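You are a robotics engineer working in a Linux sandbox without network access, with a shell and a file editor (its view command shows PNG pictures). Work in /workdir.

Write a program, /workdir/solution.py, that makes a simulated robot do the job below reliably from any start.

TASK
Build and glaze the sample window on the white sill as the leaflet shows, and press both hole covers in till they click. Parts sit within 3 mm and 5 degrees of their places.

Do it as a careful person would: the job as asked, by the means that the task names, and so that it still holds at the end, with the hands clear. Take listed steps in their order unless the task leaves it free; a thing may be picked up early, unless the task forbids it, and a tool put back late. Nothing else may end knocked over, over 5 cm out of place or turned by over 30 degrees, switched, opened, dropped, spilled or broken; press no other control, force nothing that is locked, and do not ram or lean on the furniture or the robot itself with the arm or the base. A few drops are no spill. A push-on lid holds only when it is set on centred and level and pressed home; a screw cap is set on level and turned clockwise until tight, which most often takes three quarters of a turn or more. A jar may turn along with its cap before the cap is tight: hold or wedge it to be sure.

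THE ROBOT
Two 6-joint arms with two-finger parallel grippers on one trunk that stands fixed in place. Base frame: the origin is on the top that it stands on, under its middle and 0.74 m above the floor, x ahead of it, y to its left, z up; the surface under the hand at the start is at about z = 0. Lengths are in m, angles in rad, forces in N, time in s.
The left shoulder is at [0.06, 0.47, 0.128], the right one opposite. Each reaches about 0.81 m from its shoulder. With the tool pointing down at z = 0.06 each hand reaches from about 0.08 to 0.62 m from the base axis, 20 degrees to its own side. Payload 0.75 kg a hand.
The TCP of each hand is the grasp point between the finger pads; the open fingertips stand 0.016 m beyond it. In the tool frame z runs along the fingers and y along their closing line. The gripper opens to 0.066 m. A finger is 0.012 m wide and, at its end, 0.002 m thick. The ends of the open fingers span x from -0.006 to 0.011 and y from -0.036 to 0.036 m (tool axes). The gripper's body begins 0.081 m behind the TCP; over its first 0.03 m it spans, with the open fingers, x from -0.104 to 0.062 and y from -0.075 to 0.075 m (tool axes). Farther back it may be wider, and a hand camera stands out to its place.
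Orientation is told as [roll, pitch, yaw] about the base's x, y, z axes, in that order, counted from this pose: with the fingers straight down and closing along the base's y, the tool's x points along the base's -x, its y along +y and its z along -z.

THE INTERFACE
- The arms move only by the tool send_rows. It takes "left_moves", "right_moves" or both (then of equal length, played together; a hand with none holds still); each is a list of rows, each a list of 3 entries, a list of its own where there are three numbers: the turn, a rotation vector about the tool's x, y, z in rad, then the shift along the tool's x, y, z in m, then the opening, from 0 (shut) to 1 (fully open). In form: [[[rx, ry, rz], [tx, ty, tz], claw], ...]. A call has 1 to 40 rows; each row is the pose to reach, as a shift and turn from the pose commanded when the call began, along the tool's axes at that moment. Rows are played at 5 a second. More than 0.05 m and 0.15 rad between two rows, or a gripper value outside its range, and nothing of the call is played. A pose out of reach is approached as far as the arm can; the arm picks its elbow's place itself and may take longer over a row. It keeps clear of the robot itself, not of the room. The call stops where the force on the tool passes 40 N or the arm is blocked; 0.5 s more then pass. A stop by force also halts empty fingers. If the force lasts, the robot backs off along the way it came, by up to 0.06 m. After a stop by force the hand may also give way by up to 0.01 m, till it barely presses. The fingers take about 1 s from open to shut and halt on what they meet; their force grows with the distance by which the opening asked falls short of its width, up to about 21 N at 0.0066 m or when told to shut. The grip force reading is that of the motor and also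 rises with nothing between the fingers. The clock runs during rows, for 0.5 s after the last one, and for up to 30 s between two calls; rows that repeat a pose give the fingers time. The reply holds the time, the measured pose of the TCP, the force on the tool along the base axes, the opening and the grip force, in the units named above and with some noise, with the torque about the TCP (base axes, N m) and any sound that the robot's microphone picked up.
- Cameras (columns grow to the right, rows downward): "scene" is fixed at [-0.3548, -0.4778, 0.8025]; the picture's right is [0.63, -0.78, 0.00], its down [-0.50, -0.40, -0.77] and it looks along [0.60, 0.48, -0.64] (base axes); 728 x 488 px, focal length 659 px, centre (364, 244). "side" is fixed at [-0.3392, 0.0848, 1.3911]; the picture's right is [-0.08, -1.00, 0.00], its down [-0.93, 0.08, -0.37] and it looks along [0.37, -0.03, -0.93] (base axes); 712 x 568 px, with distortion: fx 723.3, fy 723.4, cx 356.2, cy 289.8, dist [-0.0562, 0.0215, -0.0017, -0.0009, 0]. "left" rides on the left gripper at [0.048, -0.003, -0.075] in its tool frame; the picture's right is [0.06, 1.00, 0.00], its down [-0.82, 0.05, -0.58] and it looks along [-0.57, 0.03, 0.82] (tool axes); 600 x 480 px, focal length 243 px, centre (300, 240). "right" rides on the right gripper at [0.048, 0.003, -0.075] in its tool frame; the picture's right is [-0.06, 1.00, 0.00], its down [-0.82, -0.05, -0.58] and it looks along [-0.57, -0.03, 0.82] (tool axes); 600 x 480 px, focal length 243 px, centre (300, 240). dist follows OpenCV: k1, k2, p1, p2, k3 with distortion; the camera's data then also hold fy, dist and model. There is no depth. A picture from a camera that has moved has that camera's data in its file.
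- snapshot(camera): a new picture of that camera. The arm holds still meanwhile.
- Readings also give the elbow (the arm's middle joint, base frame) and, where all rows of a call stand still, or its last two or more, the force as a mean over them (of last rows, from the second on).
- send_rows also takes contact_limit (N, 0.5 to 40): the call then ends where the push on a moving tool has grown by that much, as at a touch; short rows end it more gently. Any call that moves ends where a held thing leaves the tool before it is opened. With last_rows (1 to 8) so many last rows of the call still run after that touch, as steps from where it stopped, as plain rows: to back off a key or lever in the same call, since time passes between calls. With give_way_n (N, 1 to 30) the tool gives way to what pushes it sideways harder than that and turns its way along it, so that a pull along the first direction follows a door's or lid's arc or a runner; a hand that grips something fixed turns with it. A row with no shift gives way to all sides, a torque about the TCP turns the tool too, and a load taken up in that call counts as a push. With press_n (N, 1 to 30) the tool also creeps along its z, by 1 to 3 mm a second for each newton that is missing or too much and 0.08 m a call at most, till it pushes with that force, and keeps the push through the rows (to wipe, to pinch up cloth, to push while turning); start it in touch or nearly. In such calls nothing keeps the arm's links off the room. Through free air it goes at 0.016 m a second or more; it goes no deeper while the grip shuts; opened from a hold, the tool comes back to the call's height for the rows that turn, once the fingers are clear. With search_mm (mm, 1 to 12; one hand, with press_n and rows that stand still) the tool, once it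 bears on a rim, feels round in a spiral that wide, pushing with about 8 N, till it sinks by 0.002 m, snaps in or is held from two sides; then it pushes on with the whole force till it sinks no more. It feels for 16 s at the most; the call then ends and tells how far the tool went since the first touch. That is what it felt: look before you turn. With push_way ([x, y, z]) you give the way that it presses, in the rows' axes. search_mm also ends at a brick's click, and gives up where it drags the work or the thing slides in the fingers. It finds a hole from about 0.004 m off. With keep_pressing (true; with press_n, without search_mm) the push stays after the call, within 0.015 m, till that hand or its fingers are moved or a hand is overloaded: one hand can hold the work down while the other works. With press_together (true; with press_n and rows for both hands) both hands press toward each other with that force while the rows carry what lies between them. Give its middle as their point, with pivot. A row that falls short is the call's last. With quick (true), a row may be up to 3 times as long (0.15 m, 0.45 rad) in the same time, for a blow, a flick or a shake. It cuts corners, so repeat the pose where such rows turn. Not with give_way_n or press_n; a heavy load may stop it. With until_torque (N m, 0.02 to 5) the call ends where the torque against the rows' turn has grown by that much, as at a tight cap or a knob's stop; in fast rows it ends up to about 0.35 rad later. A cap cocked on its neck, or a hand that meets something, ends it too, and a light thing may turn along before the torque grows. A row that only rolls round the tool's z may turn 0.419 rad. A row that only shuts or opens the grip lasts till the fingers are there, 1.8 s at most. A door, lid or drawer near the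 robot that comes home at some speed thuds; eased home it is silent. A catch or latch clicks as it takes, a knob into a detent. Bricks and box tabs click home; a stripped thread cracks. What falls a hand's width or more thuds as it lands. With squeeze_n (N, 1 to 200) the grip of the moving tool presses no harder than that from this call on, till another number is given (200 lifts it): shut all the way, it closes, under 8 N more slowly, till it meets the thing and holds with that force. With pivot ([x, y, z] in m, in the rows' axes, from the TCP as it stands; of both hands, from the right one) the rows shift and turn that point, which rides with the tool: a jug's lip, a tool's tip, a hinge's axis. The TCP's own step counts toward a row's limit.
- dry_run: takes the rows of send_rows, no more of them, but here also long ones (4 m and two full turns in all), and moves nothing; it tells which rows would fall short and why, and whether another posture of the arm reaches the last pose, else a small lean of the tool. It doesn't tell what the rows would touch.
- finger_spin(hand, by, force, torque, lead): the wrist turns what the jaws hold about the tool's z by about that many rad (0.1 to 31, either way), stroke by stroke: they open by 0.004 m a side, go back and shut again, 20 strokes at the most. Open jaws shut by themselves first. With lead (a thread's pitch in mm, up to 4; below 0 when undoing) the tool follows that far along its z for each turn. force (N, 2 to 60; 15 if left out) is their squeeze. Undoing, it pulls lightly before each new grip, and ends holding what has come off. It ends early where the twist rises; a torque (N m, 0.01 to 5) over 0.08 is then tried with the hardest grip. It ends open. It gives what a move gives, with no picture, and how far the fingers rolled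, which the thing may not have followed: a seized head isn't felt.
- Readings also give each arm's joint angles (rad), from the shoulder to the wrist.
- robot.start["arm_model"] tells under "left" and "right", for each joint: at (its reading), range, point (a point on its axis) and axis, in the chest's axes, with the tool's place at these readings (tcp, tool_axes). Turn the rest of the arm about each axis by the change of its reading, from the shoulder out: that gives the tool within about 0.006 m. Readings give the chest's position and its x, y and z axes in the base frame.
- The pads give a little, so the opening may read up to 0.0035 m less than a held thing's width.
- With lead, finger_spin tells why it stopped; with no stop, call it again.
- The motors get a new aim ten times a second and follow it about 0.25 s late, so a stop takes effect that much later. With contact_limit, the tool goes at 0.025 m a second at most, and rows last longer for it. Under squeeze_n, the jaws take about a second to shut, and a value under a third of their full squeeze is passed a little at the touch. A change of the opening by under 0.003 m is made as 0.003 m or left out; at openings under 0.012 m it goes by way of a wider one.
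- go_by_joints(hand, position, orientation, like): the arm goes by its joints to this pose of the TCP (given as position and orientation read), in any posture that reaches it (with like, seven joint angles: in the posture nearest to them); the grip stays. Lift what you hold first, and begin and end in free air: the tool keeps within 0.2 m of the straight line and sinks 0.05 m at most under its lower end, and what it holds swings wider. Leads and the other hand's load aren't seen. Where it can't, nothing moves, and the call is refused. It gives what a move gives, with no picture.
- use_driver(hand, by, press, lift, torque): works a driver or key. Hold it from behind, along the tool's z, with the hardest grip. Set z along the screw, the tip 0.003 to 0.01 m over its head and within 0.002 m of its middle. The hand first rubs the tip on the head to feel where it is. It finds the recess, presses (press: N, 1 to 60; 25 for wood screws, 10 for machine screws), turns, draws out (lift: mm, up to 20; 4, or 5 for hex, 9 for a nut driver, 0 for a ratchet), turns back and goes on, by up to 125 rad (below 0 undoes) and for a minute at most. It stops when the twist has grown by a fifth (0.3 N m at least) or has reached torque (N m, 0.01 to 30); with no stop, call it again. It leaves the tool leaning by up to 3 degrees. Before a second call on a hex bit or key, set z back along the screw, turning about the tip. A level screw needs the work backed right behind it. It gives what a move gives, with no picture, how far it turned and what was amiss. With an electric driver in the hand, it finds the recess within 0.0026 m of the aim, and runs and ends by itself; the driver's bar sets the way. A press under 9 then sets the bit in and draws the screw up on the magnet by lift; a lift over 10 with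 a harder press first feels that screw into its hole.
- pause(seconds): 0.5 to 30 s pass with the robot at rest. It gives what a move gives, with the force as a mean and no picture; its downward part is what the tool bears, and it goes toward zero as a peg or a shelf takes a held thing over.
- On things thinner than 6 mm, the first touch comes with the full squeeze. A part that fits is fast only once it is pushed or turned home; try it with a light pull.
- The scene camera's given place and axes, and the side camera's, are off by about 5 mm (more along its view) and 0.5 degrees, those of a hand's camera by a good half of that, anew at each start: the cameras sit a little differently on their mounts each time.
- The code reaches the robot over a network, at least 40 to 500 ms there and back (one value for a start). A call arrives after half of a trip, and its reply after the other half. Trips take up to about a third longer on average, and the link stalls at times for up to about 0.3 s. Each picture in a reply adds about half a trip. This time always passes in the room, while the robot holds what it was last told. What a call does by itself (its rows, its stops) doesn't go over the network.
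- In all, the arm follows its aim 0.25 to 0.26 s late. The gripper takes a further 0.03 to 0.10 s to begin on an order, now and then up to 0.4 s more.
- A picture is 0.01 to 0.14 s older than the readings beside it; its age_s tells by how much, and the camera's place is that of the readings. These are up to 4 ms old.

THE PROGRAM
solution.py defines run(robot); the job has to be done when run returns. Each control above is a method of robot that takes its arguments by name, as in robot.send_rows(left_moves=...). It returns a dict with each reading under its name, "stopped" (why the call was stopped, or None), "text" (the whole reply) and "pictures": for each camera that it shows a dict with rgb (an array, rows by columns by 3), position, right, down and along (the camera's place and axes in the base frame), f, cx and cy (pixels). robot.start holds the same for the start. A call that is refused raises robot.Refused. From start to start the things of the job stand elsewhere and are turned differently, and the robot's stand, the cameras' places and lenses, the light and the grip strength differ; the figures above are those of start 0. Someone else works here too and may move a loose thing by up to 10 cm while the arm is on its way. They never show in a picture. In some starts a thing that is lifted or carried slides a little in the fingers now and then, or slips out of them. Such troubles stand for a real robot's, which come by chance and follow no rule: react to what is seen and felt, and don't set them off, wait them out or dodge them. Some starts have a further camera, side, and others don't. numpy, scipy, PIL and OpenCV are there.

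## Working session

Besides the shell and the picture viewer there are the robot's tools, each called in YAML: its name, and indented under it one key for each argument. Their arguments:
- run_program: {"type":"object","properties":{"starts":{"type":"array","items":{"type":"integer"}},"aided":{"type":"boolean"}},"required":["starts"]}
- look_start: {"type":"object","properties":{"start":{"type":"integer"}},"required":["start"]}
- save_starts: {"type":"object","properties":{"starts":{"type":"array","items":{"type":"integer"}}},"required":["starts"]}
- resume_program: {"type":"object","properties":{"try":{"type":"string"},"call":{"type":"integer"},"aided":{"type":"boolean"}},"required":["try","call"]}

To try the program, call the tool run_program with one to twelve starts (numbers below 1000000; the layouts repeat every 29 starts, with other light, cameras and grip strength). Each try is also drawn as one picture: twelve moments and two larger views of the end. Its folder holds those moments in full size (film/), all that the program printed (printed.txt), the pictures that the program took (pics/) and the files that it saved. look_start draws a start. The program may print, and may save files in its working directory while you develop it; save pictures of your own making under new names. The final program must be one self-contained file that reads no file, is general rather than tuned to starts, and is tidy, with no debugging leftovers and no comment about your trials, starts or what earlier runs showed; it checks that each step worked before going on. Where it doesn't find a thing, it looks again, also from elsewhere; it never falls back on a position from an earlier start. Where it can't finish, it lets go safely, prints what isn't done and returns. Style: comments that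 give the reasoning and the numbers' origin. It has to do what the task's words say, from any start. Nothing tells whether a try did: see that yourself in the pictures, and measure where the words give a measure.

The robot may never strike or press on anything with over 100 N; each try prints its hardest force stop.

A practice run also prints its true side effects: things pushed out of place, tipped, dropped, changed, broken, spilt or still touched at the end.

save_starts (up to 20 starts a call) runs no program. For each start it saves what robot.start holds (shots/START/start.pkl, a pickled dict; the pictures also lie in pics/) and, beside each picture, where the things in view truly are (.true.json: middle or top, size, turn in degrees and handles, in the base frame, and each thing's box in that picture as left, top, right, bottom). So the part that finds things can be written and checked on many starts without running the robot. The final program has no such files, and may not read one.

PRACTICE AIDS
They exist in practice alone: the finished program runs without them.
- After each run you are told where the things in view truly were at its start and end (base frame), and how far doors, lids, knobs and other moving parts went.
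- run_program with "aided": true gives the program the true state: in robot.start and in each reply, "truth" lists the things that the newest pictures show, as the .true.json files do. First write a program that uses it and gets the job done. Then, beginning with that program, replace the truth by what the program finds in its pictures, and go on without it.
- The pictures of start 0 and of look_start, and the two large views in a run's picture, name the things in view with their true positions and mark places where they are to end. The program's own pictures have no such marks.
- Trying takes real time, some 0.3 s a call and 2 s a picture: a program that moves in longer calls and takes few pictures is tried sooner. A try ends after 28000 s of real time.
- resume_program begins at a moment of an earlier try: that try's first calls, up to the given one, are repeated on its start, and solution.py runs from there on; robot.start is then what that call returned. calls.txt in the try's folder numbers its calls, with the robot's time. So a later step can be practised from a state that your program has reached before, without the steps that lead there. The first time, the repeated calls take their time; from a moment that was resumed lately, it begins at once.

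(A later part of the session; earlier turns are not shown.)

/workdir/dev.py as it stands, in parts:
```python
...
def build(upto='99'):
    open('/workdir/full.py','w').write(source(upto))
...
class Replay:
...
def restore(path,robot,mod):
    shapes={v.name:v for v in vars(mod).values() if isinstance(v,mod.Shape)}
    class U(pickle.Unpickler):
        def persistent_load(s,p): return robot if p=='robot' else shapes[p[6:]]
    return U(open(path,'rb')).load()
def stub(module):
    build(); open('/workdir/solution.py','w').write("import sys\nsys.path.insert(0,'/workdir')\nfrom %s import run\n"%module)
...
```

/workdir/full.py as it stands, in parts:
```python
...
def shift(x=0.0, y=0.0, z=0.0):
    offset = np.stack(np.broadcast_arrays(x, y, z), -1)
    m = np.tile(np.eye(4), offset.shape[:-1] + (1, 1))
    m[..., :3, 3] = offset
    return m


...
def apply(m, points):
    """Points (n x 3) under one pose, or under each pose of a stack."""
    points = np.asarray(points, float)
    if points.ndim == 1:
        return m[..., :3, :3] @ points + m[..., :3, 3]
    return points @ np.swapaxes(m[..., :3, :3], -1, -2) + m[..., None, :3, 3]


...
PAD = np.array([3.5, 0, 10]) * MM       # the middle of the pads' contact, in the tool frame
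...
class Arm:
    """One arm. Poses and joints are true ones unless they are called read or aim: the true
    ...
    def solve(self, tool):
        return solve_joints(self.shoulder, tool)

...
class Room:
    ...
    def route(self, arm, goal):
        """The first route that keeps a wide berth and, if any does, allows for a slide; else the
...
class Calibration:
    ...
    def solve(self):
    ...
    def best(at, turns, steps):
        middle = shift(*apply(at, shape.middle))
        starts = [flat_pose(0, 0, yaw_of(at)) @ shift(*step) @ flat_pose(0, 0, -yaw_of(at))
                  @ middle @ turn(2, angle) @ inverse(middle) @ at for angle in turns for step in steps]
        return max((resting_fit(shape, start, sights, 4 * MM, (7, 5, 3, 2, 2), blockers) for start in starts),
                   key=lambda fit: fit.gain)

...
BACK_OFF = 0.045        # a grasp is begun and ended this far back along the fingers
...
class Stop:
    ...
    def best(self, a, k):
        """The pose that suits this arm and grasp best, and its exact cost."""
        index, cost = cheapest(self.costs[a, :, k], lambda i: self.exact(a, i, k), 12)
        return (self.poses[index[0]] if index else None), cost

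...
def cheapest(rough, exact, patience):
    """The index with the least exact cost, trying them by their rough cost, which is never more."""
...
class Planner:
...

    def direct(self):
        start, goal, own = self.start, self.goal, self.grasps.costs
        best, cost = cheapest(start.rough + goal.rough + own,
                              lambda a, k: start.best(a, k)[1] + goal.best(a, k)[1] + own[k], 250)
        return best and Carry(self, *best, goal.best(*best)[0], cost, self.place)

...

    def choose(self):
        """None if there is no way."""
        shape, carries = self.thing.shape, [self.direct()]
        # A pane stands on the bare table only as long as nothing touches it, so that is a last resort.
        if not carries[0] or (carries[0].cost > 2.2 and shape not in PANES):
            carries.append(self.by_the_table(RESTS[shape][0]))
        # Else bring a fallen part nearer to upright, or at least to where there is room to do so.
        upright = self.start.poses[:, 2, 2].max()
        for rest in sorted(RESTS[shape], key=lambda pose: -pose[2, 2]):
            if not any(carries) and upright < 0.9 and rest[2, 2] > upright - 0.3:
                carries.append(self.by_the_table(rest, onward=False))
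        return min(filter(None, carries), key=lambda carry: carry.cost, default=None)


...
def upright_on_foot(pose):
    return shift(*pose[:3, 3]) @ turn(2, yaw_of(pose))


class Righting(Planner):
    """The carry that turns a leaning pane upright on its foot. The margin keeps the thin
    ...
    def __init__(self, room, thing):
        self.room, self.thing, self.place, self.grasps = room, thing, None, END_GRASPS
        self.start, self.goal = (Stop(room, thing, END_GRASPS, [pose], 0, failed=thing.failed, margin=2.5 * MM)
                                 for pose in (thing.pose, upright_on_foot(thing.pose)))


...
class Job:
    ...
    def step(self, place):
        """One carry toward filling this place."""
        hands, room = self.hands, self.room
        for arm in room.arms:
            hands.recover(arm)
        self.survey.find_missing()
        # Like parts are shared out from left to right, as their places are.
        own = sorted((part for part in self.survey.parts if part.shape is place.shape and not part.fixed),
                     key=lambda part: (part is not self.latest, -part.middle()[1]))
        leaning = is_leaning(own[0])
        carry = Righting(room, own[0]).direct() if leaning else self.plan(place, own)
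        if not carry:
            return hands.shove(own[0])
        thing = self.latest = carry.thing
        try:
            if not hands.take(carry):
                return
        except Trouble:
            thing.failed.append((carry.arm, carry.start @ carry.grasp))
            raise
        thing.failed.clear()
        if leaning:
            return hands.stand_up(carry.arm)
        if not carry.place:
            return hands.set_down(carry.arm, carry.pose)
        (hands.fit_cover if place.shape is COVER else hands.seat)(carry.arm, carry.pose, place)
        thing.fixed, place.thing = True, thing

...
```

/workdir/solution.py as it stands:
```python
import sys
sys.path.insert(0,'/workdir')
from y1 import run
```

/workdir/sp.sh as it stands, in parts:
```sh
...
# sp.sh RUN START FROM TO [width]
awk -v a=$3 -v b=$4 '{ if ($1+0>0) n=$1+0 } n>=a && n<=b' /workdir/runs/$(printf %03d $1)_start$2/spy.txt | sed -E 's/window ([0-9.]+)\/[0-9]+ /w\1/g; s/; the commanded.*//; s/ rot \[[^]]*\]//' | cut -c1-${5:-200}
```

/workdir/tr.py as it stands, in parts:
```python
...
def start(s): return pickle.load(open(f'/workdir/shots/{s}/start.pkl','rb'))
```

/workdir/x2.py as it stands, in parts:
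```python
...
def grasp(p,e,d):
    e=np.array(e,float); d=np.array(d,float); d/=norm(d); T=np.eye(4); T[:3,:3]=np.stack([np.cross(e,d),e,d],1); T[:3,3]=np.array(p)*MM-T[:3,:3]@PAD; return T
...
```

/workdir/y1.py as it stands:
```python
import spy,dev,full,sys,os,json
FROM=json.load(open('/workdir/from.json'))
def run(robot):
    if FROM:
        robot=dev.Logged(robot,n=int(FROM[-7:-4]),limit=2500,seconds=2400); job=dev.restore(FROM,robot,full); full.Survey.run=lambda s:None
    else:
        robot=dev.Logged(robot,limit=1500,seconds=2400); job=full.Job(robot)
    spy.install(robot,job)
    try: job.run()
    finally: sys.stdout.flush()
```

```bash
cd /workdir && python - <<'E'
import sys,time,dev,numpy as np
import full
from full import *
np.set_printoptions(precision=1,suppress=True)
Arm.allowed=lambda s,g:True
for run,st,n in [('050','145',369),('050','145',375),('050','150',378),('050','148',419),('050','147',329)]:
    robot=dev.Replay('/workdir/runs/%s_start%s'%(run,st),n=n); job=dev.restore('/tmp/lean_%s_%d.pkl'%(st,n),robot,full)
    r=Righting(job.room,job.survey.parts[10]); tot=r.start.rough+r.goal.rough+r.grasps.costs
    order=np.argsort(tot,axis=None)[:np.isfinite(tot).sum()]; t0=time.time()
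    ok=[(j,round(float(r.start.best(*np.unravel_index(f,tot.shape))[1]),1)) for j,f in enumerate(order) if np.isfinite(r.start.best(*np.unravel_index(f,tot.shape))[1])]
    print(st,len(order),ok,'%.1fs'%(time.time()-t0))
E
```

```text
145 312 [(268, 5.5), (269, 5.6), (270, 5.7), (294, 7.3), (295, 7.4), (297, 7.3)] 2.6s
145 312 [(276, 5.8), (300, 7.6), (301, 7.6), (303, 7.6)] 2.6s
150 206 [(185, 5.8), (201, 7.7), (202, 7.6), (205, 7.6)] 1.2s
148 312 [(244, 4.1), (263, 5.4), (268, 5.2), (269, 5.3), (270, 5.3), (271, 5.4), (289, 7.2), (291, 7.2), (294, 7.2), (295, 7.0), (297, 7.1), (298, 7.1), (299, 7.0)] 2.6s
147 244 [(208, 4.6), (209, 4.7), (218, 6.1), (219, 6.0), (224, 5.7), (225, 5.9), (226, 6.0), (227, 6.1), (228, 6.0), (235, 7.8), (238, 7.8), (239, 7.6), (241, 7.8), (242, 7.7), (243, 7.6)] 1.6s
```

```bash
cd /workdir && python - <<'E'
p='src/80_plan.py'; s=open(p).read()
old="""    def direct(self):
        start, goal, own = self.start, self.goal, self.grasps.costs
        best, cost = cheapest(start.rough + goal.rough + own,
                              lambda a, k: start.best(a, k)[1] + goal.best(a, k)[1] + own[k], 250)
"""
new="""    def direct(self, patience=250):
        start, goal, own = self.start, self.goal, self.grasps.costs
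        best, cost = cheapest(start.rough + goal.rough + own,
                              lambda a, k: start.best(a, k)[1] + goal.best(a, k)[1] + own[k], patience)
"""
assert old in s; s=s.replace(old,new)
old="""                                 for pose in (thing.pose, upright_on_foot(thing.pose)))
"""
new=old+"""
    def choose(self):
        \"\"\"Only the most slanting grasps get past the prop, and those cost most, so all are tried.\"\"\"
        return self.direct(patience=None)
"""
assert old in s; s=s.replace(old,new); open(p,'w').write(s)
p='src/95_job.py'; s=open(p).read()
s=s.replace("Righting(room, own[0]).direct()","Righting(room, own[0]).choose()"); open(p,'w').write(s)
E
python - <<'E'
import sys,time,dev,numpy as np
dev.build()
import full
from full import *
np.set_printoptions(precision=1,suppress=True)
Arm.allowed=lambda s,g:True
for run,st,n in [('050','145',369),('050','145',375),('050','145',381),('050','150',378),('050','148',419),('050','147',329)]:
    robot=dev.Replay('/workdir/runs/%s_start%s'%(run,st),n=n); job=dev.restore('/tmp/lean_%s_%d.pkl'%(st,n),robot,full)
    t0=time.time(); c=Righting(job.room,job.survey.parts[10]).choose(); print(st,n,c and (apply(c.grasp,PAD)*1e3,round(float(c.cost),1), job.room.route(c.arm,c.arm.solve(c.start@c.grasp@shift(z=-BACK_OFF))) is not None),'%.1fs'%(time.time()-t0))
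E
grep -n "choose\|direct" spy.py; python -c "import dev; dev.stub('y1')"; cat from.json
```

```text
145 369 (array([-69.,   0.,  28.]), 9.1, True) 4.2s
145 375 (array([-69.,   0.,  21.]), 9.7, True) 4.2s
145 381 (array([-69.,   0.,  21.]), 9.7, True) 4.3s
150 378 (array([-69.,   0.,  21.]), 9.5, True) 2.1s
148 419 (array([-69.,   0.,  21.]), 6.6, True) 3.8s
147 329 (array([-69.,   0.,  28.]), 7.0, True) 2.8s
96:        P(N(),'PLAN',place.name,c.arm.side,'from',(c.thing.middle()*1e3).round(),'tilt %.0f/%.0f w %.0f pad %s cost %.1f'%(tl(c.start),tl(c.pose),c.width*1e3,f1(apply(c.grasp,PAD)*1e3),c.cost),'direct' if c.place else (c.pose[:2,3]*1e3).round(),'(%.0fs, t=%.0f)'%(time.time()-t0,time.time()-G['t0'])); return c
"/workdir/runs/050_start145/m369.pkl"
```

resume_program:
  try: "runs/050_start145"
  call: 369
  aided: true

```text
start 145: the program ran to its end; ended at 1200 s after 231 calls; force stops 0; side effects: none; picture: runs/051_start145/film.png
truly, at the start (base frame, m): frame spigot middle [0.417, 0.017, 0.023], turned -64.0 degrees; white window stile middle [0.268, -0.239, 0.052], turned -155.0 degrees; frame spigot middle [0.034, 0.094, 0.023], turned 165.0 degrees; white window mullion middle [0.334, -0.336, 0.052], turned 20.0 degrees; frame spigot middle [0.357, -0.102, 0.023], turned -64.0 degrees; white window stile middle [0.355, -0.404, 0.052], turned -111.0 degrees; blue setting block middle [0.085, 0.094, 0.009], turned 15.0 degrees; blue setting block middle [0.122, 0.264, 0.009], turned -21.0 degrees; blue setting block middle [0.186, 0.384, 0.009], turned 89.0 degrees; blue setting block middle [0.369, 0.104, 0.009], turned -86.0 degrees; green tinted pane middle [0.321, 0.415, 0.055], turned -90.0 degrees; blue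 tinted pane middle [0.381, 0.415, 0.055], turned -90.0 degrees; white head rail middle [0.164, 0.041, 0.019], turned -92.0 degrees; black hole cover middle [0.502, -0.301, 0.008], turned 136.0 degrees; black hole cover middle [0.271, -0.403, 0.008], turned 27.0 degrees; leaflet middle [0.566, 0.071, 0.133], turned -90.0 degrees
truly, at the end (base frame, m): frame spigot middle [0.291, 0.07, 0.043], turned -90.0 degrees; white window stile middle [0.292, 0.244, 0.092], turned -90.0 degrees; frame spigot middle [0.291, 0.248, 0.043], turned -90.0 degrees; white window mullion middle [0.292, 0.07, 0.092], turned -90.0 degrees; frame spigot middle [0.291, -0.108, 0.043], turned 90.0 degrees; white window stile middle [0.291, -0.104, 0.092], turned 90.0 degrees; blue setting block middle [0.291, -0.057, 0.044], turned 90.0 degrees; blue setting block middle [0.292, 0.121, 0.044], turned 90.0 degrees; blue setting block middle [0.291, 0.196, 0.044], turned 90.0 degrees; blue setting block middle [0.291, 0.018, 0.044], turned 90.0 degrees; green tinted pane middle [0.292, 0.159, 0.092], turned -90.0 degrees; blue tinted pane middle [0.291, -0.02, 0.092], turned 90.0 degrees; white head rail middle [0.292, 0.07, 0.148], turned -90.0 degrees; black hole cover middle [0.292, 0.248, 0.167], turned -49.0 degrees; black hole cover middle [0.292, -0.108, 0.167], turned 91.0 degrees
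green pane: no hand can bring it to its place
The window is built and both covers have clicked.
```

```bash
cd /workdir && echo null > from.json; cat runs/051_start145/spy.txt | sed -E 's/window ([0-9.]+)\/[0-9]+ /w\1/g; s/; the commanded.*//; s/ rot \[[^]]*\]//' | cut -c1-200 | head -42; grep -n dry_run runs/051_start145/calls.txt | head
```

```text
  370 l to [326. 422. 189.]  
  372 l to [313. 419. 195.]  
  374 l to [321. 406. 191.]  
375 search 3 views 0s: green p MISSING
375 TROUBLE no hand can bring it to its place
  truth [0.35, 0.415, 0.067] yaw -90.0 tilt 38 [0.027, 0.107]
  376 l to [355. 411. 192.]  
  378 l to [341. 408. 192.]  
  380 l to [349. 394. 192.]  
381 search 3 views 0s: green p MISSING
  382 l to [355. 527.  76.]  
  383 _loose green  0.88/110 [0.5 0.4 0.7 -0.0 -0.0 -0.6] 
  384 l dz -10.5 miss [1.5 0.4 0.7] Fz -4  
  385 l dz -7.4 miss [0.5 0.1 0.4] Fz -4  
  386 l dz -5.2 miss [0.7 -0.3 0.5] Fz -5  
  387 _loose green  0.93/141 [0.6 0.6 0.2 -0.1 -0.0 0.4] 
  389 grip 0.0 -> 5.6 moved [-0.3 -0.2 0.4] 
  390 l dz 0.0 miss [-0.1 0.1 -0.0] Fz 0  
  391 l dz -1.0 miss [0.6 0.0 -0.2] Fz -3  
  392 l dz -0.8 miss [0.9 -0.0 -0.8] Fz -6  
  393 l dz -0.2 miss [1.1 0.3 -0.6] Fz -7  
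  394 l dz -0.4 miss [1.2 0.1 -0.3] Fz -5  
  395 l dz -3.7 miss [1.0 0.0 -0.6] Fz 0  
  397 grip 20.5 -> 20.5 moved [1.2 0.1 0.2] 
  398 l dz 27.4 miss [-0.4 0.3 -0.7] Fz -8  
  399 l to [328. 424. 194.]  
  401 l to [312. 420. 191.]  
  403 l to [321. 407. 191.]  
404 search 3 views 0s: green p [321 417  56] up1.0
404 PLAN green pane left from [321. 417.  56.] tilt -0/-0 w 6 pad [0.0 0.0 62.0] cost 0.0 direct (0s, t=83)
  405 l to [322. 419. 129.]  
  406 _loose green  0.84/170 [0.4 0.7 -0.3 -0.1 -0.1 -0.1] 
  407 l dz -26.3 miss [-0.3 -0.5 0.1] Fz 4  
  408 l dz -14.1 miss [0.3 -0.4 0.2] Fz 6  
  409 l dz -10.2 miss [-0.8 -0.2 -0.0] Fz 4  
  410 _loose green  0.90/308 [0.1 -0.0 3.3 0.0 -0.2 0.1] 
  412 grip 0.0 -> 5.5 moved [0.0 -0.6 -0.3] 
  413 l dz 35.0 miss [-1.8 -0.4 -1.4] Fz -8  
  414 l to [289. 163. 262.]  
  415 r to [191. 103. 232.]  
  417 held w0.88[0.9 -0.3 -0.7] w0.79[-0.7 -0.7 0.0] green  0.74/368 [1.4 -0.0 0.8 -0.1 -0.4 -0.1] slid [1.4 0.8 -0.4] AT [-1.6 0.5 150.6 0.6 -1.5 1.0] TRUE [ -1   1 148] t1
  418 l dz -36.3 miss [2.3 -0.9 1.2] Fz 3  
127:127 298.5 s dry_run
128:128 298.9 s dry_run
129:129 299.4 s dry_run
130:130 299.9 s dry_run
131:131 300.4 s dry_run
132:132 300.8 s dry_run
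133:133 301.3 s dry_run
134:134 301.7 s dry_run
135:135 302.2 s dry_run
136:136 302.7 s dry_run
```

```bash
cd /workdir && python -c "import dev; dev.build()"; cp full.py solution.py; cp full.py old/solution_052.py; rm -rf old/src_052; cp -r src old/src_052; wc -l solution.py; awk 'length>120' solution.py | wc -l; python -m pyflakes solution.py 2>&1 | head; grep -nE "open\(|pickle|import |truth|/workdir|print\(" solution.py; echo; grep -niE "\b(start [0-9]|trial|earlier run|tries|runs|debug|todo|tuned|seen in|observed)\b" solution.py; sed -n 1,45p solution.py
```

```text
2600 solution.py
0
python3.13: No module named pyflakes
14:import functools
15:import itertools
16:import re
17:import types
19:import cv2
20:import numpy as np
21:from scipy.spatial import cKDTree
22:from scipy.spatial.transform import Rotation
1212:                    print(f'The {arm.side} hand did not get to its viewpoint: {trouble}')
2575:                print(f'{place.name}: {trouble}')
2585:                print(f'The {arm.side} hand could not be put away: {trouble}')
2593:            print(f'Stopped: {trouble!r}')
2596:        print('Not done: ' + ', '.join(undone) if undone else 'The window is built and both covers have clicked.')

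492:            uv[-1] = uv[-2] + (uv[-1] - uv[-2]) * 2     # the inner edge runs on out of the picture
562:        tries = middle + spread * random.standard_normal((count, len(middle)))
563:        tries[0] = middle
564:        best = tries[np.argsort(-score(tries))[:count // 10]]
699:        # Each edge runs so that its normal points away from the finger.
1259:    def score(tries):
1260:        poses = flat_pose(*tries.T)
1263:    tries = np.stack(grid(xs, ys, yaws), 1)
1264:    scores = np.concatenate([score(part) for part in np.array_split(tries, len(tries) // 2000 + 1)])
1265:    best, merit = climb(score, tries[scores.argmax()], spread, rounds=5, count=150)
1303:            def cameras(tries):
1304:                return (shift(*tries[:, 6:].T) @ forward(arm.shoulder, view.joints + arm.offsets + tries[:, :6])
1307:            best, _ = climb(lambda tries: colour_score(view, JIG, inverse(cameras(tries)) @ jig, keep),
1481:        def score(tries):
1482:            return self.score(apply(flat_pose(*tries.T), marks), shape.colours)
1485:        tries = np.c_[np.repeat(cells, len(yaws), 0), np.tile(yaws, len(cells))]
1486:        scores = np.concatenate([score(part) for part in np.array_split(tries, len(tries) // 1000 + 1)])
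1490:            best = tries[scores.argmax()]
1491:            scores[norm(tries[:, :2] - best[:2]) < np.clip(radius, 0.018, 0.04)] = -1
1558:        tries = np.c_[np.repeat(cells, len(turns), 0), np.tile(turns, (len(cells), 1))]
1563:        scores = np.concatenate([score(some) for some in np.array_split(tries, 36)])
1564:        for _ in range(200 if len(tries) else 0):
1565:            first = tries[scores.argmax()]
1566:            scores[(norm(tries[:, :3] - first[:3]) < thickness) & (tries[:, 3] == first[3])] = -1
2421:        # more than the chamfers take up (2 mm), so further tries aim to either side.
"""Builds and glazes the sample window on the white sill, and presses both hole covers in.

The leaflet's order: three spigots, four setting blocks, the two stiles with their grooves
inward, the mullion, the green pane on the left and the blue one on the right, the head rail,
the two hole covers.

The arms' readings are millimetres and degrees off, far more than the parts' fits allow. So
both arms are first calibrated on pictures of the clamped sill, and every grasp and insertion
is then steered by fitting the parts' edges to pictures from the hand cameras. Each step is
checked; a part that has moved, slid or fallen is looked for and taken again.

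Units are metres and radians in the base frame, unless a number is said to be in mm or degrees.
"""
import functools
import itertools
import re
import types

import cv2
import numpy as np
from scipy.spatial import cKDTree
from scipy.spatial.transform import Rotation

MM = 1e-3
DEG = np.pi / 180


class Trouble(Exception):
    """A step did not work out; the text says what was seen or felt."""


class Hopeless(Exception):
    """There is no point in trying again."""


# ---------------------------------------------------------------------------
# Rigid poses: 4 x 4 matrices, singly or in stacks
# ---------------------------------------------------------------------------

def turn(axis, angle):
    """Rotation about x (0), y (1) or z (2)."""
    angle = np.asarray(angle, float)
    m = np.tile(np.eye(4), angle.shape + (1, 1))
    i, j = (axis + 1) % 3, (axis + 2) % 3
    m[..., i, i] = m[..., j, j] = np.cos(angle)
```

run_program:
  starts: [2081,2082,2083,2084,2085,2086,2087,2088,2089,2090,2091,2092]

```text
start 2081: the program ran to its end; ended at 922 s after 597 calls; force stops 0; side effects: none; picture: runs/052_start2081/film.png
truly, at the start (base frame, m): frame spigot middle [0.097, -0.279, 0.023], turned -109.0 degrees; white window stile middle [0.258, -0.434, 0.052], turned 164.0 degrees; frame spigot middle [-0.01, -0.338, 0.023], turned -47.0 degrees; white window mullion middle [0.125, -0.219, 0.052], turned 29.0 degrees; frame spigot middle [0.417, -0.525, 0.023], turned -57.0 degrees; white window stile middle [0.294, -0.344, 0.052], turned -24.0 degrees; blue setting block middle [0.223, 0.099, 0.009], turned 140.0 degrees; blue setting block middle [0.158, 0.373, 0.009], turned 72.0 degrees; blue setting block middle [0.4, -0.047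, 0.009], turned -37.0 degrees; green tinted pane middle [0.321, 0.315, 0.055], turned -90.0 degrees; blue tinted pane middle [0.381, 0.315, 0.055], turned -90.0 degrees; white head rail middle [0.144, 0.045, 0.019], turned -99.0 degrees; black hole cover middle [0.395, -0.126, 0.008], turned -115.0 degrees; black hole cover middle [0.202, -0.449, 0.008], turned -9.0 degrees; leaflet middle [0.546, -0.069, 0.133], turned -87.0 degrees
truly, at the end (base frame, m): frame spigot middle [0.291, 0.148, 0.043], turned 90.0 degrees; white window stile middle [0.291, -0.204, 0.092], turned 90.0 degrees; frame spigot middle [0.291, -0.03, 0.043], turned 90.0 degrees; white window mullion middle [0.291, -0.03, 0.092], turned -90.0 degrees; white window stile middle [0.291, 0.144, 0.092], turned -90.0 degrees; blue setting block middle [0.291, -0.082, 0.044], turned -90.0 degrees; blue setting block middle [0.291, 0.096, 0.044], turned -89.0 degrees; blue setting block middle [0.291, 0.022, 0.044], turned -90.0 degrees; blue setting block middle [0.291, -0.156, 0.044], turned -90.0 degrees; green tinted pane middle [0.292, 0.058, 0.092], turned -90.0 degrees; blue tinted pane middle [0.291, -0.121, 0.092], turned -90.0 degrees; white head rail middle [0.291, -0.031, 0.148], turned 90.0 degrees; black hole cover middle [0.292, 0.147, 0.167], turned -80.0 degrees; black hole cover middle [0.291, -0.209, 0.167], turned -3.0 degrees
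blue pane: the blue pane does not sit right
The window is built and both covers have clicked.

start 2082: the program ran to its end; ended at 619 s after 320 calls; force stops 0; side effects: none; picture: runs/052_start2082/film.png
truly, at the start (base frame, m): frame spigot middle [0.323, -0.254, 0.023], turned 135.0 degrees; white window stile middle [0.435, -0.19, 0.052], turned -66.0 degrees; frame spigot middle [0.37, -0.308, 0.023], turned 93.0 degrees; white window mullion middle [0.461, -0.253, 0.052], turned 11.0 degrees; frame spigot middle [0.278, -0.094, 0.023], turned -148.0 degrees; white window stile middle [0.326, -0.527, 0.052], turned -180.0 degrees; blue setting block middle [0.487, 0.392, 0.009], turned 91.0 degrees; blue setting block middle [0.466, 0.137, 0.009], turned -31.0 degrees; blue setting block middle [0.084, 0.331, 0.009], turned 2.0 degrees; blue setting block middle [0.407, 0.062, 0.009], turned 135.0 degrees; green tinted pane middle [0.371, 0.365, 0.055], turned -90.0 degrees; blue tinted pane middle [0.431, 0.365, 0.055], turned -90.0 degrees; white head rail middle [0.15, -0.067, 0.019], turned 74.0 degrees; black hole cover middle [0.32, -0.336, 0.008], turned -175.0 degrees; black hole cover middle [0.162, -0.353, 0.008], turned 122.0 degrees; leaflet middle [0.6, 0.067, 0.133], turned -91.0 degrees
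truly, at the end (base frame, m): frame spigot middle [0.341, 0.02, 0.043], turned 90.0 degrees; white window stile middle [0.341, 0.194, 0.092], turned -90.0 degrees; frame spigot middle [0.341, -0.158, 0.043], turned 90.0 degrees; white window mullion middle [0.461, -0.253, 0.052], turned 11.0 degrees; frame spigot middle [0.341, 0.198, 0.043], turned -90.0 degrees; white window stile middle [0.326, -0.527, 0.052], turned -180.0 degrees; blue setting block middle [0.341, 0.146, 0.044], turned 90.0 degrees; blue setting block middle [0.341, -0.033, 0.044], turned -90.0 degrees; blue setting block middle [0.341, 0.071, 0.044], turned 90.0 degrees; blue setting block middle [0.341, -0.106, 0.044], turned -90.0 degrees; green tinted pane middle [0.371, 0.365, 0.055], turned -90.0 degrees; blue tinted pane middle [0.431, 0.365, 0.055], turned -90.0 degrees; white head rail middle [0.15, -0.067, 0.019], turned 74.0 degrees; black hole cover middle [0.32, -0.336, 0.008], turned -175.0 degrees; black hole cover middle [0.162, -0.353, 0.008], turned 122.0 degrees
Stopped: Hopeless('the right stile could not be seated')
Not done: right stile, mullion, green pane, blue pane, head rail, left hole cover, right hole cover

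start 2083: the program ran to its end; ended at 772 s after 528 calls; force stops 0; side effects: none; picture: runs/052_start2083/film.png
truly, at the start (base frame, m): frame spigot middle [0.105, 0.002, 0.023], turned -153.0 degrees; white window stile middle [0.434, -0.326, 0.052], turned -118.0 degrees; frame spigot middle [0.399, -0.08, 0.023], turned 4.0 degrees; white window mullion middle [0.395, 0.099, 0.052], turned 70.0 degrees; frame spigot middle [0.051, -0.297, 0.023], turned -148.0 degrees; white window stile middle [0.277, -0.24, 0.052], turned 111.0 degrees; blue setting block middle [0.223, 0.13, 0.009], turned 41.0 degrees; blue setting block middle [0.522, 0.364, 0.009], turned 171.0 degrees; blue setting block middle [0.261, 0.429, 0.009], turned 121.0 degrees; blue setting block middle [0.403, 0.187, 0.009], turned -11.0 degrees; green tinted pane middle [0.321, 0.415, 0.055], turned -90.0 degrees; blue tinted pane middle [0.381, 0.415, 0.055], turned -90.0 degrees; white head rail middle [0.171, 0.087, 0.019], turned -90.0 degrees; black hole cover middle [0.108, -0.074, 0.008], turned -124.0 degrees; black hole cover middle [0.342, -0.32, 0.008], turned 169.0 degrees; leaflet middle [0.558, 0.042, 0.133], turned -92.0 degrees
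truly, at the end (base frame, m): frame spigot middle [0.291, 0.248, 0.043], turned -90.0 degrees; white window stile middle [0.29, -0.104, 0.092], turned 91.0 degrees; frame spigot middle [0.291, 0.07, 0.043], turned 90.0 degrees; white window mullion middle [0.291, 0.07, 0.092], turned -90.0 degrees; frame spigot middle [0.291, -0.108, 0.043], turned 91.0 degrees; white window stile middle [0.291, 0.244, 0.092], turned -90.0 degrees; blue setting block middle [0.291, -0.057, 0.044], turned 90.0 degrees; blue setting block middle [0.291, 0.121, 0.044], turned 90.0 degrees; blue setting block middle [0.292, 0.195, 0.044], turned -90.0 degrees; blue setting block middle [0.291, 0.018, 0.044], turned -90.0 degrees; green tinted pane middle [0.292, 0.159, 0.092], turned -90.0 degrees; blue tinted pane middle [0.291, -0.017, 0.092], turned -90.0 degrees; white head rail middle [0.291, 0.07, 0.148], turned 90.0 degrees; black hole cover middle [0.292, 0.248, 0.167], turned -136.0 degrees; black hole cover middle [0.29, -0.108, 0.167], turned -102.0 degrees
The window is built and both covers have clicked.

start 2084: the program ran to its end; ended at 868 s after 853 calls; force stops 0; side effects: none; picture: runs/052_start2084/film.png
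truly, at the start (base frame, m): frame spigot middle [0.262, -0.167, 0.023], turned -173.0 degrees; white window stile middle [0.519, -0.396, 0.052], turned -53.0 degrees; frame spigot middle [0.396, -0.556, 0.023], turned -117.0 degrees; white window mullion middle [0.569, -0.313, 0.052], turned 52.0 degrees; frame spigot middle [0.152, -0.376, 0.023], turned -158.0 degrees; white window stile middle [0.53, -0.477, 0.052], turned -96.0 degrees; blue setting block middle [0.432, 0.021, 0.009], turned 126.0 degrees; blue setting block middle [0.293, 0.261, 0.009], turned -153.0 degrees; blue setting block middle [0.173, 0.279, 0.009], turned -43.0 degrees; blue setting block middle [0.114, 0.338, 0.009], turned -137.0 degrees; green tinted pane middle [0.371, 0.315, 0.055], turned -90.0 degrees; blue tinted pane middle [0.431, 0.315, 0.055], turned -90.0 degrees; white head rail middle [0.198, -0.006, 0.019], turned -91.0 degrees; black hole cover middle [0.408, -0.337, 0.008], turned 76.0 degrees; black hole cover middle [0.269, -0.42, 0.008], turned -92.0 degrees; leaflet middle [0.593, -0.027, 0.133], turned -97.0 degrees
truly, at the end (base frame, m): frame spigot middle [0.341, 0.148, 0.043], turned 90.0 degrees; white window stile middle [0.341, 0.144, 0.092], turned -90.0 degrees; frame spigot middle [0.341, -0.03, 0.043], turned -90.0 degrees; white window mullion middle [0.341, -0.031, 0.092], turned 90.0 degrees; frame spigot middle [0.341, -0.208, 0.043], turned 90.0 degrees; white window stile middle [0.341, -0.204, 0.092], turned 90.0 degrees; blue setting block middle [0.341, -0.156, 0.044], turned -90.0 degrees; blue setting block middle [0.341, -0.082, 0.044], turned -89.0 degrees; blue setting block middle [0.341, 0.022, 0.044], turned 90.0 degrees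; blue setting block middle [0.341, 0.096, 0.044], turned -90.0 degrees; green tinted pane middle [0.341, 0.059, 0.092], turned -90.0 degrees; blue tinted pane middle [0.341, -0.12, 0.092], turned -90.0 degrees; white head rail middle [0.341, -0.03, 0.148], turned 90.0 degrees; black hole cover middle [0.341, 0.148, 0.167], turned -166.0 degrees; black hole cover middle [0.342, -0.208, 0.167], turned -32.0 degrees
The window is built and both covers have clicked.

start 2085: the program ran to its end; ended at 950 s after 587 calls; force stops 0; side effects: none; picture: runs/052_start2085/film.png
truly, at the start (base frame, m): frame spigot middle [0.376, -0.307, 0.023], turned 104.0 degrees; white window stile middle [0.437, -0.011, 0.052], turned 127.0 degrees; frame spigot middle [0.065, -0.203, 0.023], turned -176.0 degrees; white window mullion middle [0.435, 0.06, 0.052], turned -118.0 degrees; frame spigot middle [0.219, -0.105, 0.023], turned -3.0 degrees; white window stile middle [0.466, -0.307, 0.052], turned 149.0 degrees; blue setting block middle [0.261, 0.412, 0.009], turned -6.0 degrees; blue setting block middle [0.074, 0.054, 0.009], turned -79.0 degrees; blue setting block middle [0.502, 0.253, 0.009], turned 92.0 degrees; blue setting block middle [0.429, 0.204, 0.009], turned 165.0 degrees; green tinted pane middle [0.371, 0.365, 0.055], turned -90.0 degrees; blue tinted pane middle [0.431, 0.365, 0.055], turned -90.0 degrees; white head rail middle [0.235, 0.151, 0.019], turned 75.0 degrees; black hole cover middle [0.241, -0.461, 0.008], turned -40.0 degrees; black hole cover middle [0.027, -0.33, 0.008], turned -93.0 degrees
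truly, at the end (base frame, m): frame spigot middle [0.341, -0.158, 0.043], turned -90.0 degrees; white window stile middle [0.341, 0.194, 0.092], turned -90.0 degrees; frame spigot middle [0.341, 0.02, 0.043], turned -90.0 degrees; white window mullion middle [0.341, 0.02, 0.092], turned -90.0 degrees; frame spigot middle [0.341, 0.198, 0.043], turned 90.0 degrees; white window stile middle [0.341, -0.154, 0.092], turned 90.0 degrees; blue setting block middle [0.341, 0.146, 0.044], turned 90.0 degrees; blue setting block middle [0.341, -0.106, 0.044], turned -90.0 degrees; blue setting block middle [0.341, 0.071, 0.044], turned -90.0 degrees; blue setting block middle [0.341, -0.033, 0.044], turned -90.0 degrees; green tinted pane middle [0.341, 0.109, 0.092], turned -90.0 degrees; blue tinted pane middle [0.341, -0.07, 0.092], turned -90.0 degrees; white head rail middle [0.341, 0.02, 0.148], turned -90.0 degrees; black hole cover middle [0.341, -0.158, 0.167], turned -61.0 degrees; black hole cover middle [0.341, 0.198, 0.167], turned -22.0 degrees
setting block 3: the setting block is not where it was
The window is built and both covers have clicked.

start 2086: the program ran to its end; ended at 870 s after 597 calls; force stops 0; side effects: none; picture: runs/052_start2086/film.png
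truly, at the start (base frame, m): frame spigot middle [0.368, -0.265, 0.023], turned 179.0 degrees; white window stile middle [0.059, -0.108, 0.052], turned -51.0 degrees; frame spigot middle [0.018, -0.265, 0.023], turned -24.0 degrees; white window mullion middle [0.342, -0.03, 0.052], turned -156.0 degrees; frame spigot middle [0.278, -0.337, 0.023], turned -76.0 degrees; white window stile middle [0.226, -0.249, 0.052], turned -74.0 degrees; blue setting block middle [0.209, 0.34, 0.009], turned 93.0 degrees; blue setting block middle [0.178, 0.186, 0.009], turned -77.0 degrees; blue setting block middle [0.105, 0.293, 0.009], turned -133.0 degrees; blue setting block middle [0.355, 0.07, 0.009], turned 49.0 degrees; green tinted pane middle [0.271, 0.415, 0.055], turned -90.0 degrees; blue tinted pane middle [0.331, 0.415, 0.055], turned -90.0 degrees; white head rail middle [0.122, 0.07, 0.019], turned -90.0 degrees; black hole cover middle [0.173, -0.181, 0.008], turned -84.0 degrees; black hole cover middle [0.252, -0.427, 0.008], turned 177.0 degrees; leaflet middle [0.502, 0.011, 0.133], turned -89.0 degrees
truly, at the end (base frame, m): frame spigot middle [0.241, 0.07, 0.043], turned 90.0 degrees; white window stile middle [0.242, 0.244, 0.092], turned -90.0 degrees; frame spigot middle [0.241, 0.248, 0.043], turned 90.0 degrees; white window mullion middle [0.241, 0.07, 0.092], turned -90.0 degrees; frame spigot middle [0.241, -0.108, 0.043], turned -90.0 degrees; white window stile middle [0.241, -0.104, 0.092], turned 90.0 degrees; blue setting block middle [0.242, 0.196, 0.044], turned -90.0 degrees; blue setting block middle [0.241, 0.018, 0.044], turned 90.0 degrees; blue setting block middle [0.241, 0.121, 0.044], turned -90.0 degrees; blue setting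 block middle [0.241, -0.056, 0.044], turned 90.0 degrees; green tinted pane middle [0.242, 0.16, 0.092], turned -90.0 degrees; blue tinted pane middle [0.242, -0.021, 0.092], turned 90.0 degrees; white head rail middle [0.242, 0.07, 0.148], turned -90.0 degrees; black hole cover middle [0.242, 0.248, 0.167], turned -85.0 degrees; black hole cover middle [0.242, -0.108, 0.167], turned -147.0 degrees
The window is built and both covers have clicked.

start 2087: the program ran to its end; ended at 1755 s after 933 calls; force stops 0; side effects: none; picture: runs/052_start2087/film.png
truly, at the start (base frame, m): frame spigot middle [0.073, 0.125, 0.023], turned 4.0 degrees; white window stile middle [0.403, -0.093, 0.052], turned 170.0 degrees; frame spigot middle [0.227, -0.1, 0.023], turned -28.0 degrees; white window mullion middle [0.401, -0.186, 0.052], turned 50.0 degrees; frame spigot middle [0.258, -0.179, 0.023], turned 114.0 degrees; white window stile middle [0.362, -0.254, 0.052], turned -39.0 degrees; blue setting block middle [0.217, 0.422, 0.009], turned 131.0 degrees; blue setting block middle [0.437, 0.275, 0.009], turned 67.0 degrees; blue setting block middle [0.207, 0.324, 0.009], turned -118.0 degrees; blue setting block middle [0.424, 0.203, 0.009], turned 134.0 degrees; green tinted pane middle [0.321, 0.415, 0.055], turned -90.0 degrees; blue tinted pane middle [0.381, 0.415, 0.055], turned -90.0 degrees; white head rail middle [0.159, 0.038, 0.019], turned -85.0 degrees; black hole cover middle [0.093, -0.234, 0.008], turned -152.0 degrees; black hole cover middle [0.079, -0.352, 0.008], turned -58.0 degrees; leaflet middle [0.567, 0.059, 0.133], turned -91.0 degrees
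truly, at the end (base frame, m): frame spigot middle [0.291, 0.248, 0.043], turned 90.0 degrees; white window stile middle [0.292, 0.243, 0.092], turned -90.0 degrees; frame spigot middle [0.291, 0.07, 0.043], turned -90.0 degrees; white window mullion middle [0.292, 0.069, 0.092], turned -90.0 degrees; frame spigot middle [0.291, -0.108, 0.043], turned 90.0 degrees; white window stile middle [0.292, -0.104, 0.092], turned 90.0 degrees; blue setting block middle [0.292, 0.196, 0.044], turned 90.0 degrees; blue setting block middle [0.292, 0.018, 0.044], turned -90.0 degrees; blue setting block middle [0.291, 0.121, 0.044], turned -90.0 degrees; blue setting block middle [0.291, -0.056, 0.044], turned 90.0 degrees; green tinted pane middle [0.292, 0.157, 0.092], turned -90.0 degrees; blue tinted pane middle [0.291, -0.021, 0.092], turned -90.0 degrees; white head rail middle [0.292, 0.07, 0.148], turned 90.0 degrees; black hole cover middle [0.292, 0.248, 0.167], turned -52.0 degrees; black hole cover middle [0.292, -0.108, 0.167], turned 180.0 degrees
setting block 1: the setting block 1 has shifted too far in the fingers
setting block 4: the setting block 4 has shifted too far in the fingers
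setting block 4: out of reach
left hole cover: the left hole cover has shifted too far in the fingers
left hole cover: the left hole cover does not go in
left hole cover: the left hole cover does not go in
left hole cover: the left hole cover does not go in
The window is built and both covers have clicked.

start 2088: the program ran to its end; ended at 867 s after 539 calls; force stops 0; side effects: none; picture: runs/052_start2088/film.png
truly, at the start (base frame, m): frame spigot middle [0.417, 0.017, 0.023], turned -64.0 degrees; white window stile middle [0.268, -0.239, 0.052], turned -155.0 degrees; frame spigot middle [0.034, 0.094, 0.023], turned 165.0 degrees; white window mullion middle [0.334, -0.336, 0.052], turned 20.0 degrees; frame spigot middle [0.357, -0.102, 0.023], turned -64.0 degrees; white window stile middle [0.355, -0.404, 0.052], turned -111.0 degrees; blue setting block middle [0.085, 0.094, 0.009], turned 15.0 degrees; blue setting block middle [0.122, 0.264, 0.009], turned -21.0 degrees; blue setting block middle [0.186, 0.384, 0.009], turned 89.0 degrees; blue setting block middle [0.369, 0.104, 0.009], turned -86.0 degrees; green tinted pane middle [0.321, 0.415, 0.055], turned -90.0 degrees; blue tinted pane middle [0.381, 0.415, 0.055], turned -90.0 degrees; white head rail middle [0.164, 0.041, 0.019], turned -92.0 degrees; black hole cover middle [0.502, -0.301, 0.008], turned 136.0 degrees; black hole cover middle [0.271, -0.403, 0.008], turned 27.0 degrees; leaflet middle [0.566, 0.071, 0.133], turned -90.0 degrees
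truly, at the end (base frame, m): frame spigot middle [0.291, 0.07, 0.043], turned 90.0 degrees; white window stile middle [0.291, 0.244, 0.092], turned -90.0 degrees; frame spigot middle [0.291, 0.248, 0.043], turned 90.0 degrees; white window mullion middle [0.291, 0.07, 0.092], turned -90.0 degrees; frame spigot middle [0.291, -0.108, 0.043], turned 90.0 degrees; white window stile middle [0.291, -0.103, 0.092], turned 90.0 degrees; blue setting block middle [0.291, -0.057, 0.044], turned 90.0 degrees; blue setting block middle [0.291, 0.122, 0.044], turned 90.0 degrees; blue setting block middle [0.291, 0.196, 0.044], turned -89.0 degrees; blue setting block middle [0.291, 0.018, 0.044], turned -90.0 degrees; green tinted pane middle [0.291, 0.16, 0.092], turned -90.0 degrees; blue tinted pane middle [0.291, -0.019, 0.092], turned -90.0 degrees; white head rail middle [0.291, 0.07, 0.148], turned 90.0 degrees; black hole cover middle [0.292, 0.248, 0.167], turned -124.0 degrees; black hole cover middle [0.291, -0.108, 0.167], turned 96.0 degrees
The window is built and both covers have clicked.

start 2089: the program ran to its end; ended at 902 s after 528 calls; force stops 0; side effects: none; picture: runs/052_start2089/film.png
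truly, at the start (base frame, m): frame spigot middle [0.484, -0.149, 0.023], turned 140.0 degrees; white window stile middle [0.439, 0.007, 0.052], turned -113.0 degrees; frame spigot middle [0.294, -0.27, 0.023], turned 11.0 degrees; white window mullion middle [0.112, 0.103, 0.052], turned -136.0 degrees; frame spigot middle [0.066, -0.271, 0.023], turned 25.0 degrees; white window stile middle [0.454, -0.276, 0.052], turned -69.0 degrees; blue setting block middle [0.162, 0.283, 0.009], turned -40.0 degrees; blue setting block middle [0.281, 0.158, 0.009], turned 106.0 degrees; blue setting block middle [0.267, 0.105, 0.009], turned 62.0 degrees; blue setting block middle [0.43, -0.063, 0.009], turned -174.0 degrees; green tinted pane middle [0.371, 0.365, 0.055], turned -90.0 degrees; blue tinted pane middle [0.431, 0.365, 0.055], turned -90.0 degrees; white head rail middle [0.213, 0.039, 0.019], turned -91.0 degrees; black hole cover middle [0.274, -0.046, 0.008], turned -149.0 degrees; black hole cover middle [0.474, -0.071, 0.008], turned 98.0 degrees; leaflet middle [0.617, -0.04, 0.133], turned -89.0 degrees
truly, at the end (base frame, m): frame spigot middle [0.341, 0.198, 0.043], turned 90.0 degrees; white window stile middle [0.341, 0.193, 0.092], turned -90.0 degrees; frame spigot middle [0.341, 0.02, 0.043], turned 90.0 degrees; white window mullion middle [0.341, 0.02, 0.092], turned 90.0 degrees; frame spigot middle [0.341, -0.158, 0.043], turned -90.0 degrees; white window stile middle [0.342, -0.154, 0.092], turned 90.0 degrees; blue setting block middle [0.342, 0.146, 0.044], turned 90.0 degrees; blue setting block middle [0.341, 0.071, 0.044], turned -90.0 degrees; blue setting block middle [0.341, -0.032, 0.044], turned -90.0 degrees; blue setting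 block middle [0.341, -0.106, 0.044], turned 90.0 degrees; green tinted pane middle [0.342, 0.109, 0.092], turned -90.0 degrees; blue tinted pane middle [0.342, -0.071, 0.092], turned 91.0 degrees; white head rail middle [0.341, 0.02, 0.148], turned 90.0 degrees; black hole cover middle [0.341, 0.198, 0.167], turned -134.0 degrees; black hole cover middle [0.341, -0.158, 0.167], turned 34.0 degrees
The window is built and both covers have clicked.

start 2090: the program ran to its end; ended at 964 s after 591 calls; force stops 0; side effects: none; picture: runs/052_start2090/film.png
truly, at the start (base frame, m): frame spigot middle [0.333, -0.378, 0.023], turned 0.0 degrees; white window stile middle [0.254, -0.315, 0.052], turned 171.0 degrees; frame spigot middle [0.402, -0.427, 0.023], turned -91.0 degrees; white window mullion middle [0.333, -0.465, 0.052], turned 160.0 degrees; frame spigot middle [0.079, -0.217, 0.023], turned -49.0 degrees; white window stile middle [0.399, -0.326, 0.052], turned -8.0 degrees; blue setting block middle [0.079, 0.234, 0.009], turned 170.0 degrees; blue setting block middle [0.208, 0.221, 0.009], turned 152.0 degrees; blue setting block middle [0.367, 0.193, 0.009], turned 37.0 degrees; blue setting block middle [0.577, 0.283, 0.009], turned 134.0 degrees; green tinted pane middle [0.321, 0.315, 0.055], turned -90.0 degrees; blue tinted pane middle [0.381, 0.315, 0.055], turned -90.0 degrees; white head rail middle [0.17, -0.049, 0.019], turned -92.0 degrees; black hole cover middle [0.238, -0.39, 0.008], turned -17.0 degrees; black hole cover middle [0.06, -0.132, 0.008], turned -62.0 degrees; leaflet middle [0.572, 0.003, 0.133], turned -90.0 degrees
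truly, at the end (base frame, m): 
left spigot: stopped in row 5 (right hand): the held thing left the tool; the commanded pose is now the measured one
setting block 3: the setting block is not where it was
The window is built and both covers have clicked.

start 2091: the program ran to its end; ended at 891 s after 561 calls; force stops 0; side effects: none; picture: runs/052_start2091/film.png
truly, at the start (base frame, m): frame spigot middle [0.241, -0.238, 0.023], turned 121.0 degrees; white window stile middle [0.344, -0.331, 0.052], turned 7.0 degrees; frame spigot middle [0.347, -0.179, 0.023], turned -140.0 degrees; white window mullion middle [0.259, -0.451, 0.052], turned 91.0 degrees; frame spigot middle [0.025, -0.227, 0.023], turned -122.0 degrees; white window stile middle [-0.008, -0.338, 0.052], turned -160.0 degrees; blue setting block middle [0.478, 0.491, 0.009], turned -5.0 degrees; blue setting block middle [0.151, 0.313, 0.009], turned 163.0 degrees; blue setting block middle [0.394, 0.183, 0.009], turned -70.0 degrees; blue setting block middle [0.402, 0.077, 0.009], turned -93.0 degrees; green tinted pane middle [0.321, 0.415, 0.055], turned -90.0 degrees; blue tinted pane middle [0.381, 0.415, 0.055], turned -90.0 degrees; white head rail middle [0.178, 0.058, 0.019], turned 100.0 degrees; black hole cover middle [0.308, -0.236, 0.008], turned -147.0 degrees; black hole cover middle [0.246, -0.309, 0.008], turned 71.0 degrees; leaflet middle [0.543, 0.062, 0.133], turned -89.0 degrees
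truly, at the end (base frame, m): frame spigot middle [0.291, -0.108, 0.043], turned -90.0 degrees; white window stile middle [0.292, 0.243, 0.092], turned -90.0 degrees; frame spigot middle [0.291, 0.248, 0.043], turned -90.0 degrees; white window mullion middle [0.291, 0.069, 0.092], turned -90.0 degrees; frame spigot middle [0.291, 0.07, 0.043], turned 90.0 degrees; white window stile middle [0.29, -0.104, 0.092], turned 90.0 degrees; blue setting block middle [0.292, 0.196, 0.044], turned -90.0 degrees; blue setting block middle [0.291, 0.121, 0.044], turned -90.0 degrees; blue setting block middle [0.291, 0.018, 0.044], turned -90.0 degrees; blue setting block middle [0.291, -0.057, 0.044], turned -90.0 degrees; green tinted pane middle [0.292, 0.158, 0.092], turned -90.0 degrees; blue tinted pane middle [0.291, -0.02, 0.092], turned 90.0 degrees; white head rail middle [0.291, 0.069, 0.148], turned 90.0 degrees; black hole cover middle [0.292, 0.247, 0.167], turned -55.0 degrees; black hole cover middle [0.29, -0.109, 0.167], turned 170.0 degrees
setting block 3: the setting block is not where it was
The window is built and both covers have clicked.

start 2092: the program ran to its end; ended at 1039 s after 671 calls; force stops 0; side effects: none; picture: runs/052_start2092/film.png
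truly, at the start (base frame, m): frame spigot middle [0.497, -0.313, 0.023], turned -10.0 degrees; white window stile middle [0.179, -0.307, 0.052], turned 35.0 degrees; frame spigot middle [0.276, -0.393, 0.023], turned -55.0 degrees; white window mullion middle [0.445, 0.097, 0.052], turned -48.0 degrees; frame spigot middle [0.448, -0.126, 0.023], turned 109.0 degrees; white window stile middle [0.175, -0.005, 0.052], turned 0.0 degrees; blue setting block middle [0.124, 0.353, 0.009], turned 162.0 degrees; blue setting block middle [0.233, 0.117, 0.009], turned 78.0 degrees; blue setting block middle [0.094, 0.266, 0.009], turned -109.0 degrees; blue setting block middle [0.143, 0.282, 0.009], turned 116.0 degrees; green tinted pane middle [0.371, 0.365, 0.055], turned -90.0 degrees; blue tinted pane middle [0.431, 0.365, 0.055], turned -90.0 degrees; white head rail middle [0.107, -0.044, 0.019], turned -93.0 degrees; black hole cover middle [0.211, -0.179, 0.008], turned -33.0 degrees; black hole cover middle [0.298, -0.3, 0.008], turned 44.0 degrees; leaflet middle [0.615, 0.02, 0.133], turned -90.0 degrees
truly, at the end (base frame, m): frame spigot middle [0.341, 0.02, 0.043], turned 90.0 degrees; white window stile middle [0.341, -0.154, 0.092], turned 90.0 degrees; frame spigot middle [0.341, -0.158, 0.043], turned 90.0 degrees; white window mullion middle [0.341, 0.02, 0.092], turned -90.0 degrees; white window stile middle [0.341, 0.194, 0.092], turned -90.0 degrees; blue setting block middle [0.341, 0.146, 0.044], turned -90.0 degrees; blue setting block middle [0.341, -0.106, 0.044], turned 90.0 degrees; blue setting block middle [0.341, -0.033, 0.044], turned 90.0 degrees; blue setting block middle [0.341, 0.071, 0.044], turned 90.0 degrees; green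 tinted pane middle [0.341, 0.108, 0.092], turned -90.0 degrees; blue tinted pane middle [0.341, -0.069, 0.092], turned 90.0 degrees; white head rail middle [0.341, 0.021, 0.148], turned 90.0 degrees; black hole cover middle [0.341, 0.199, 0.167], turned 98.0 degrees; black hole cover middle [0.341, -0.157, 0.167], turned 121.0 degrees
The window is built and both covers have clicked.
```

```bash
cd /workdir && cmp solution.py old/solution_052.py && echo same; ls runs/052_start2082 runs/052_start2082/pics | head -30; ls runs/052_start2082/pics | tail -30; tail -45 runs/052_start2082/calls.txt; cat rp.py | head -60
```

```text
same
runs/052_start2082:
calls.txt
film
film.png
pics
printed.txt
solution.py

runs/052_start2082/pics:
000_left.json
000_left.png
000_right.json
000_right.png
000_scene.json
000_scene.png
000_side.json
000_side.png
004_left.json
004_left.png
006_left.json
006_left.png
009_left.json
009_left.png
012_left.json
012_left.png
014_left.json
014_left.png
018_left.json
018_left.png
021_left.json
326_left.json
326_left.png
328_left.json
328_left.png
332_left.json
332_left.png
335_right.json
335_right.png
337_right.json
337_right.png
339_right.json
339_right.png
342_right.json
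342_right.png
344_right.json
344_right.png
346_right.json
346_right.png
348_right.json
348_right.png
350_right.json
350_right.png
352_right.json
352_right.png
354_right.json
354_right.png
357_right.json
357_right.png
359_right.json
359_right.png
276 524.6 s snapshot
277 525.8 s send_rows
278 527.4 s send_rows
279 528.6 s send_rows
280 536.2 s send_rows
281 536.6 s snapshot
282 538.4 s send_rows
283 538.7 s snapshot
284 540.0 s send_rows
285 548.9 s send_rows
286 549.2 s snapshot
287 550.5 s send_rows
288 550.8 s snapshot
289 552.6 s send_rows
290 552.9 s snapshot
291 554.2 s send_rows
292 555.5 s send_rows
293 557.5 s send_rows
294 557.9 s snapshot
295 561.9 s send_rows
296 564.3 s send_rows
297 564.6 s snapshot
298 569.0 s send_rows
299 569.3 s snapshot
300 573.6 s send_rows
301 573.9 s snapshot
302 578.3 s send_rows
303 578.6 s snapshot
304 582.8 s send_rows
305 583.2 s snapshot
306 587.5 s send_rows
307 587.9 s snapshot
308 592.1 s send_rows
309 592.5 s snapshot
310 596.8 s send_rows
311 597.1 s snapshot
312 601.3 s send_rows
313 601.6 s snapshot
314 606.0 s send_rows
315 606.3 s snapshot
316 610.5 s send_rows
317 610.9 s snapshot
318 615.2 s send_rows
319 615.6 s snapshot
320 619.2 s send_rows
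# replay a run from a saved state, and keep the routing problems that found no way
import sys,os,glob,pickle,dev,numpy as np
dev.build()
import full
from full import *
def go(run,n,stop=None):
    d='/workdir/runs/'+run
    robot=dev.Replay(d,n=n,stop=stop); job=dev.restore(d+'/s%03d.pkl'%n,robot,full) if n else Job(robot)
    return robot,job
def states(run): return sorted(int(f[-7:-4]) for f in glob.glob('/workdir/runs/'+run+'/s[0-9][0-9][0-9].pkl'))
if __name__=='__main__':
    os.makedirs('/tmp/rt',exist_ok=True)
    old=Room.travel
    def travel(s,arm,goal):
        if s.route(arm,goal) is None:
            dev.save((s,arm,goal),'/tmp/rt/%s_%d.pkl'%(run,robot.n),full); print('saved',run,robot.n); raise dev.End('')
        return old(s,arm,goal)
    Room.travel=travel
    for a in sys.argv[1:]:
        run,at=a.split(':'); n=max(s for s in states(run) if s<=int(at))
        robot,job=go(run,n)
        try: job.run()
        except dev.End as e: print(e)
```

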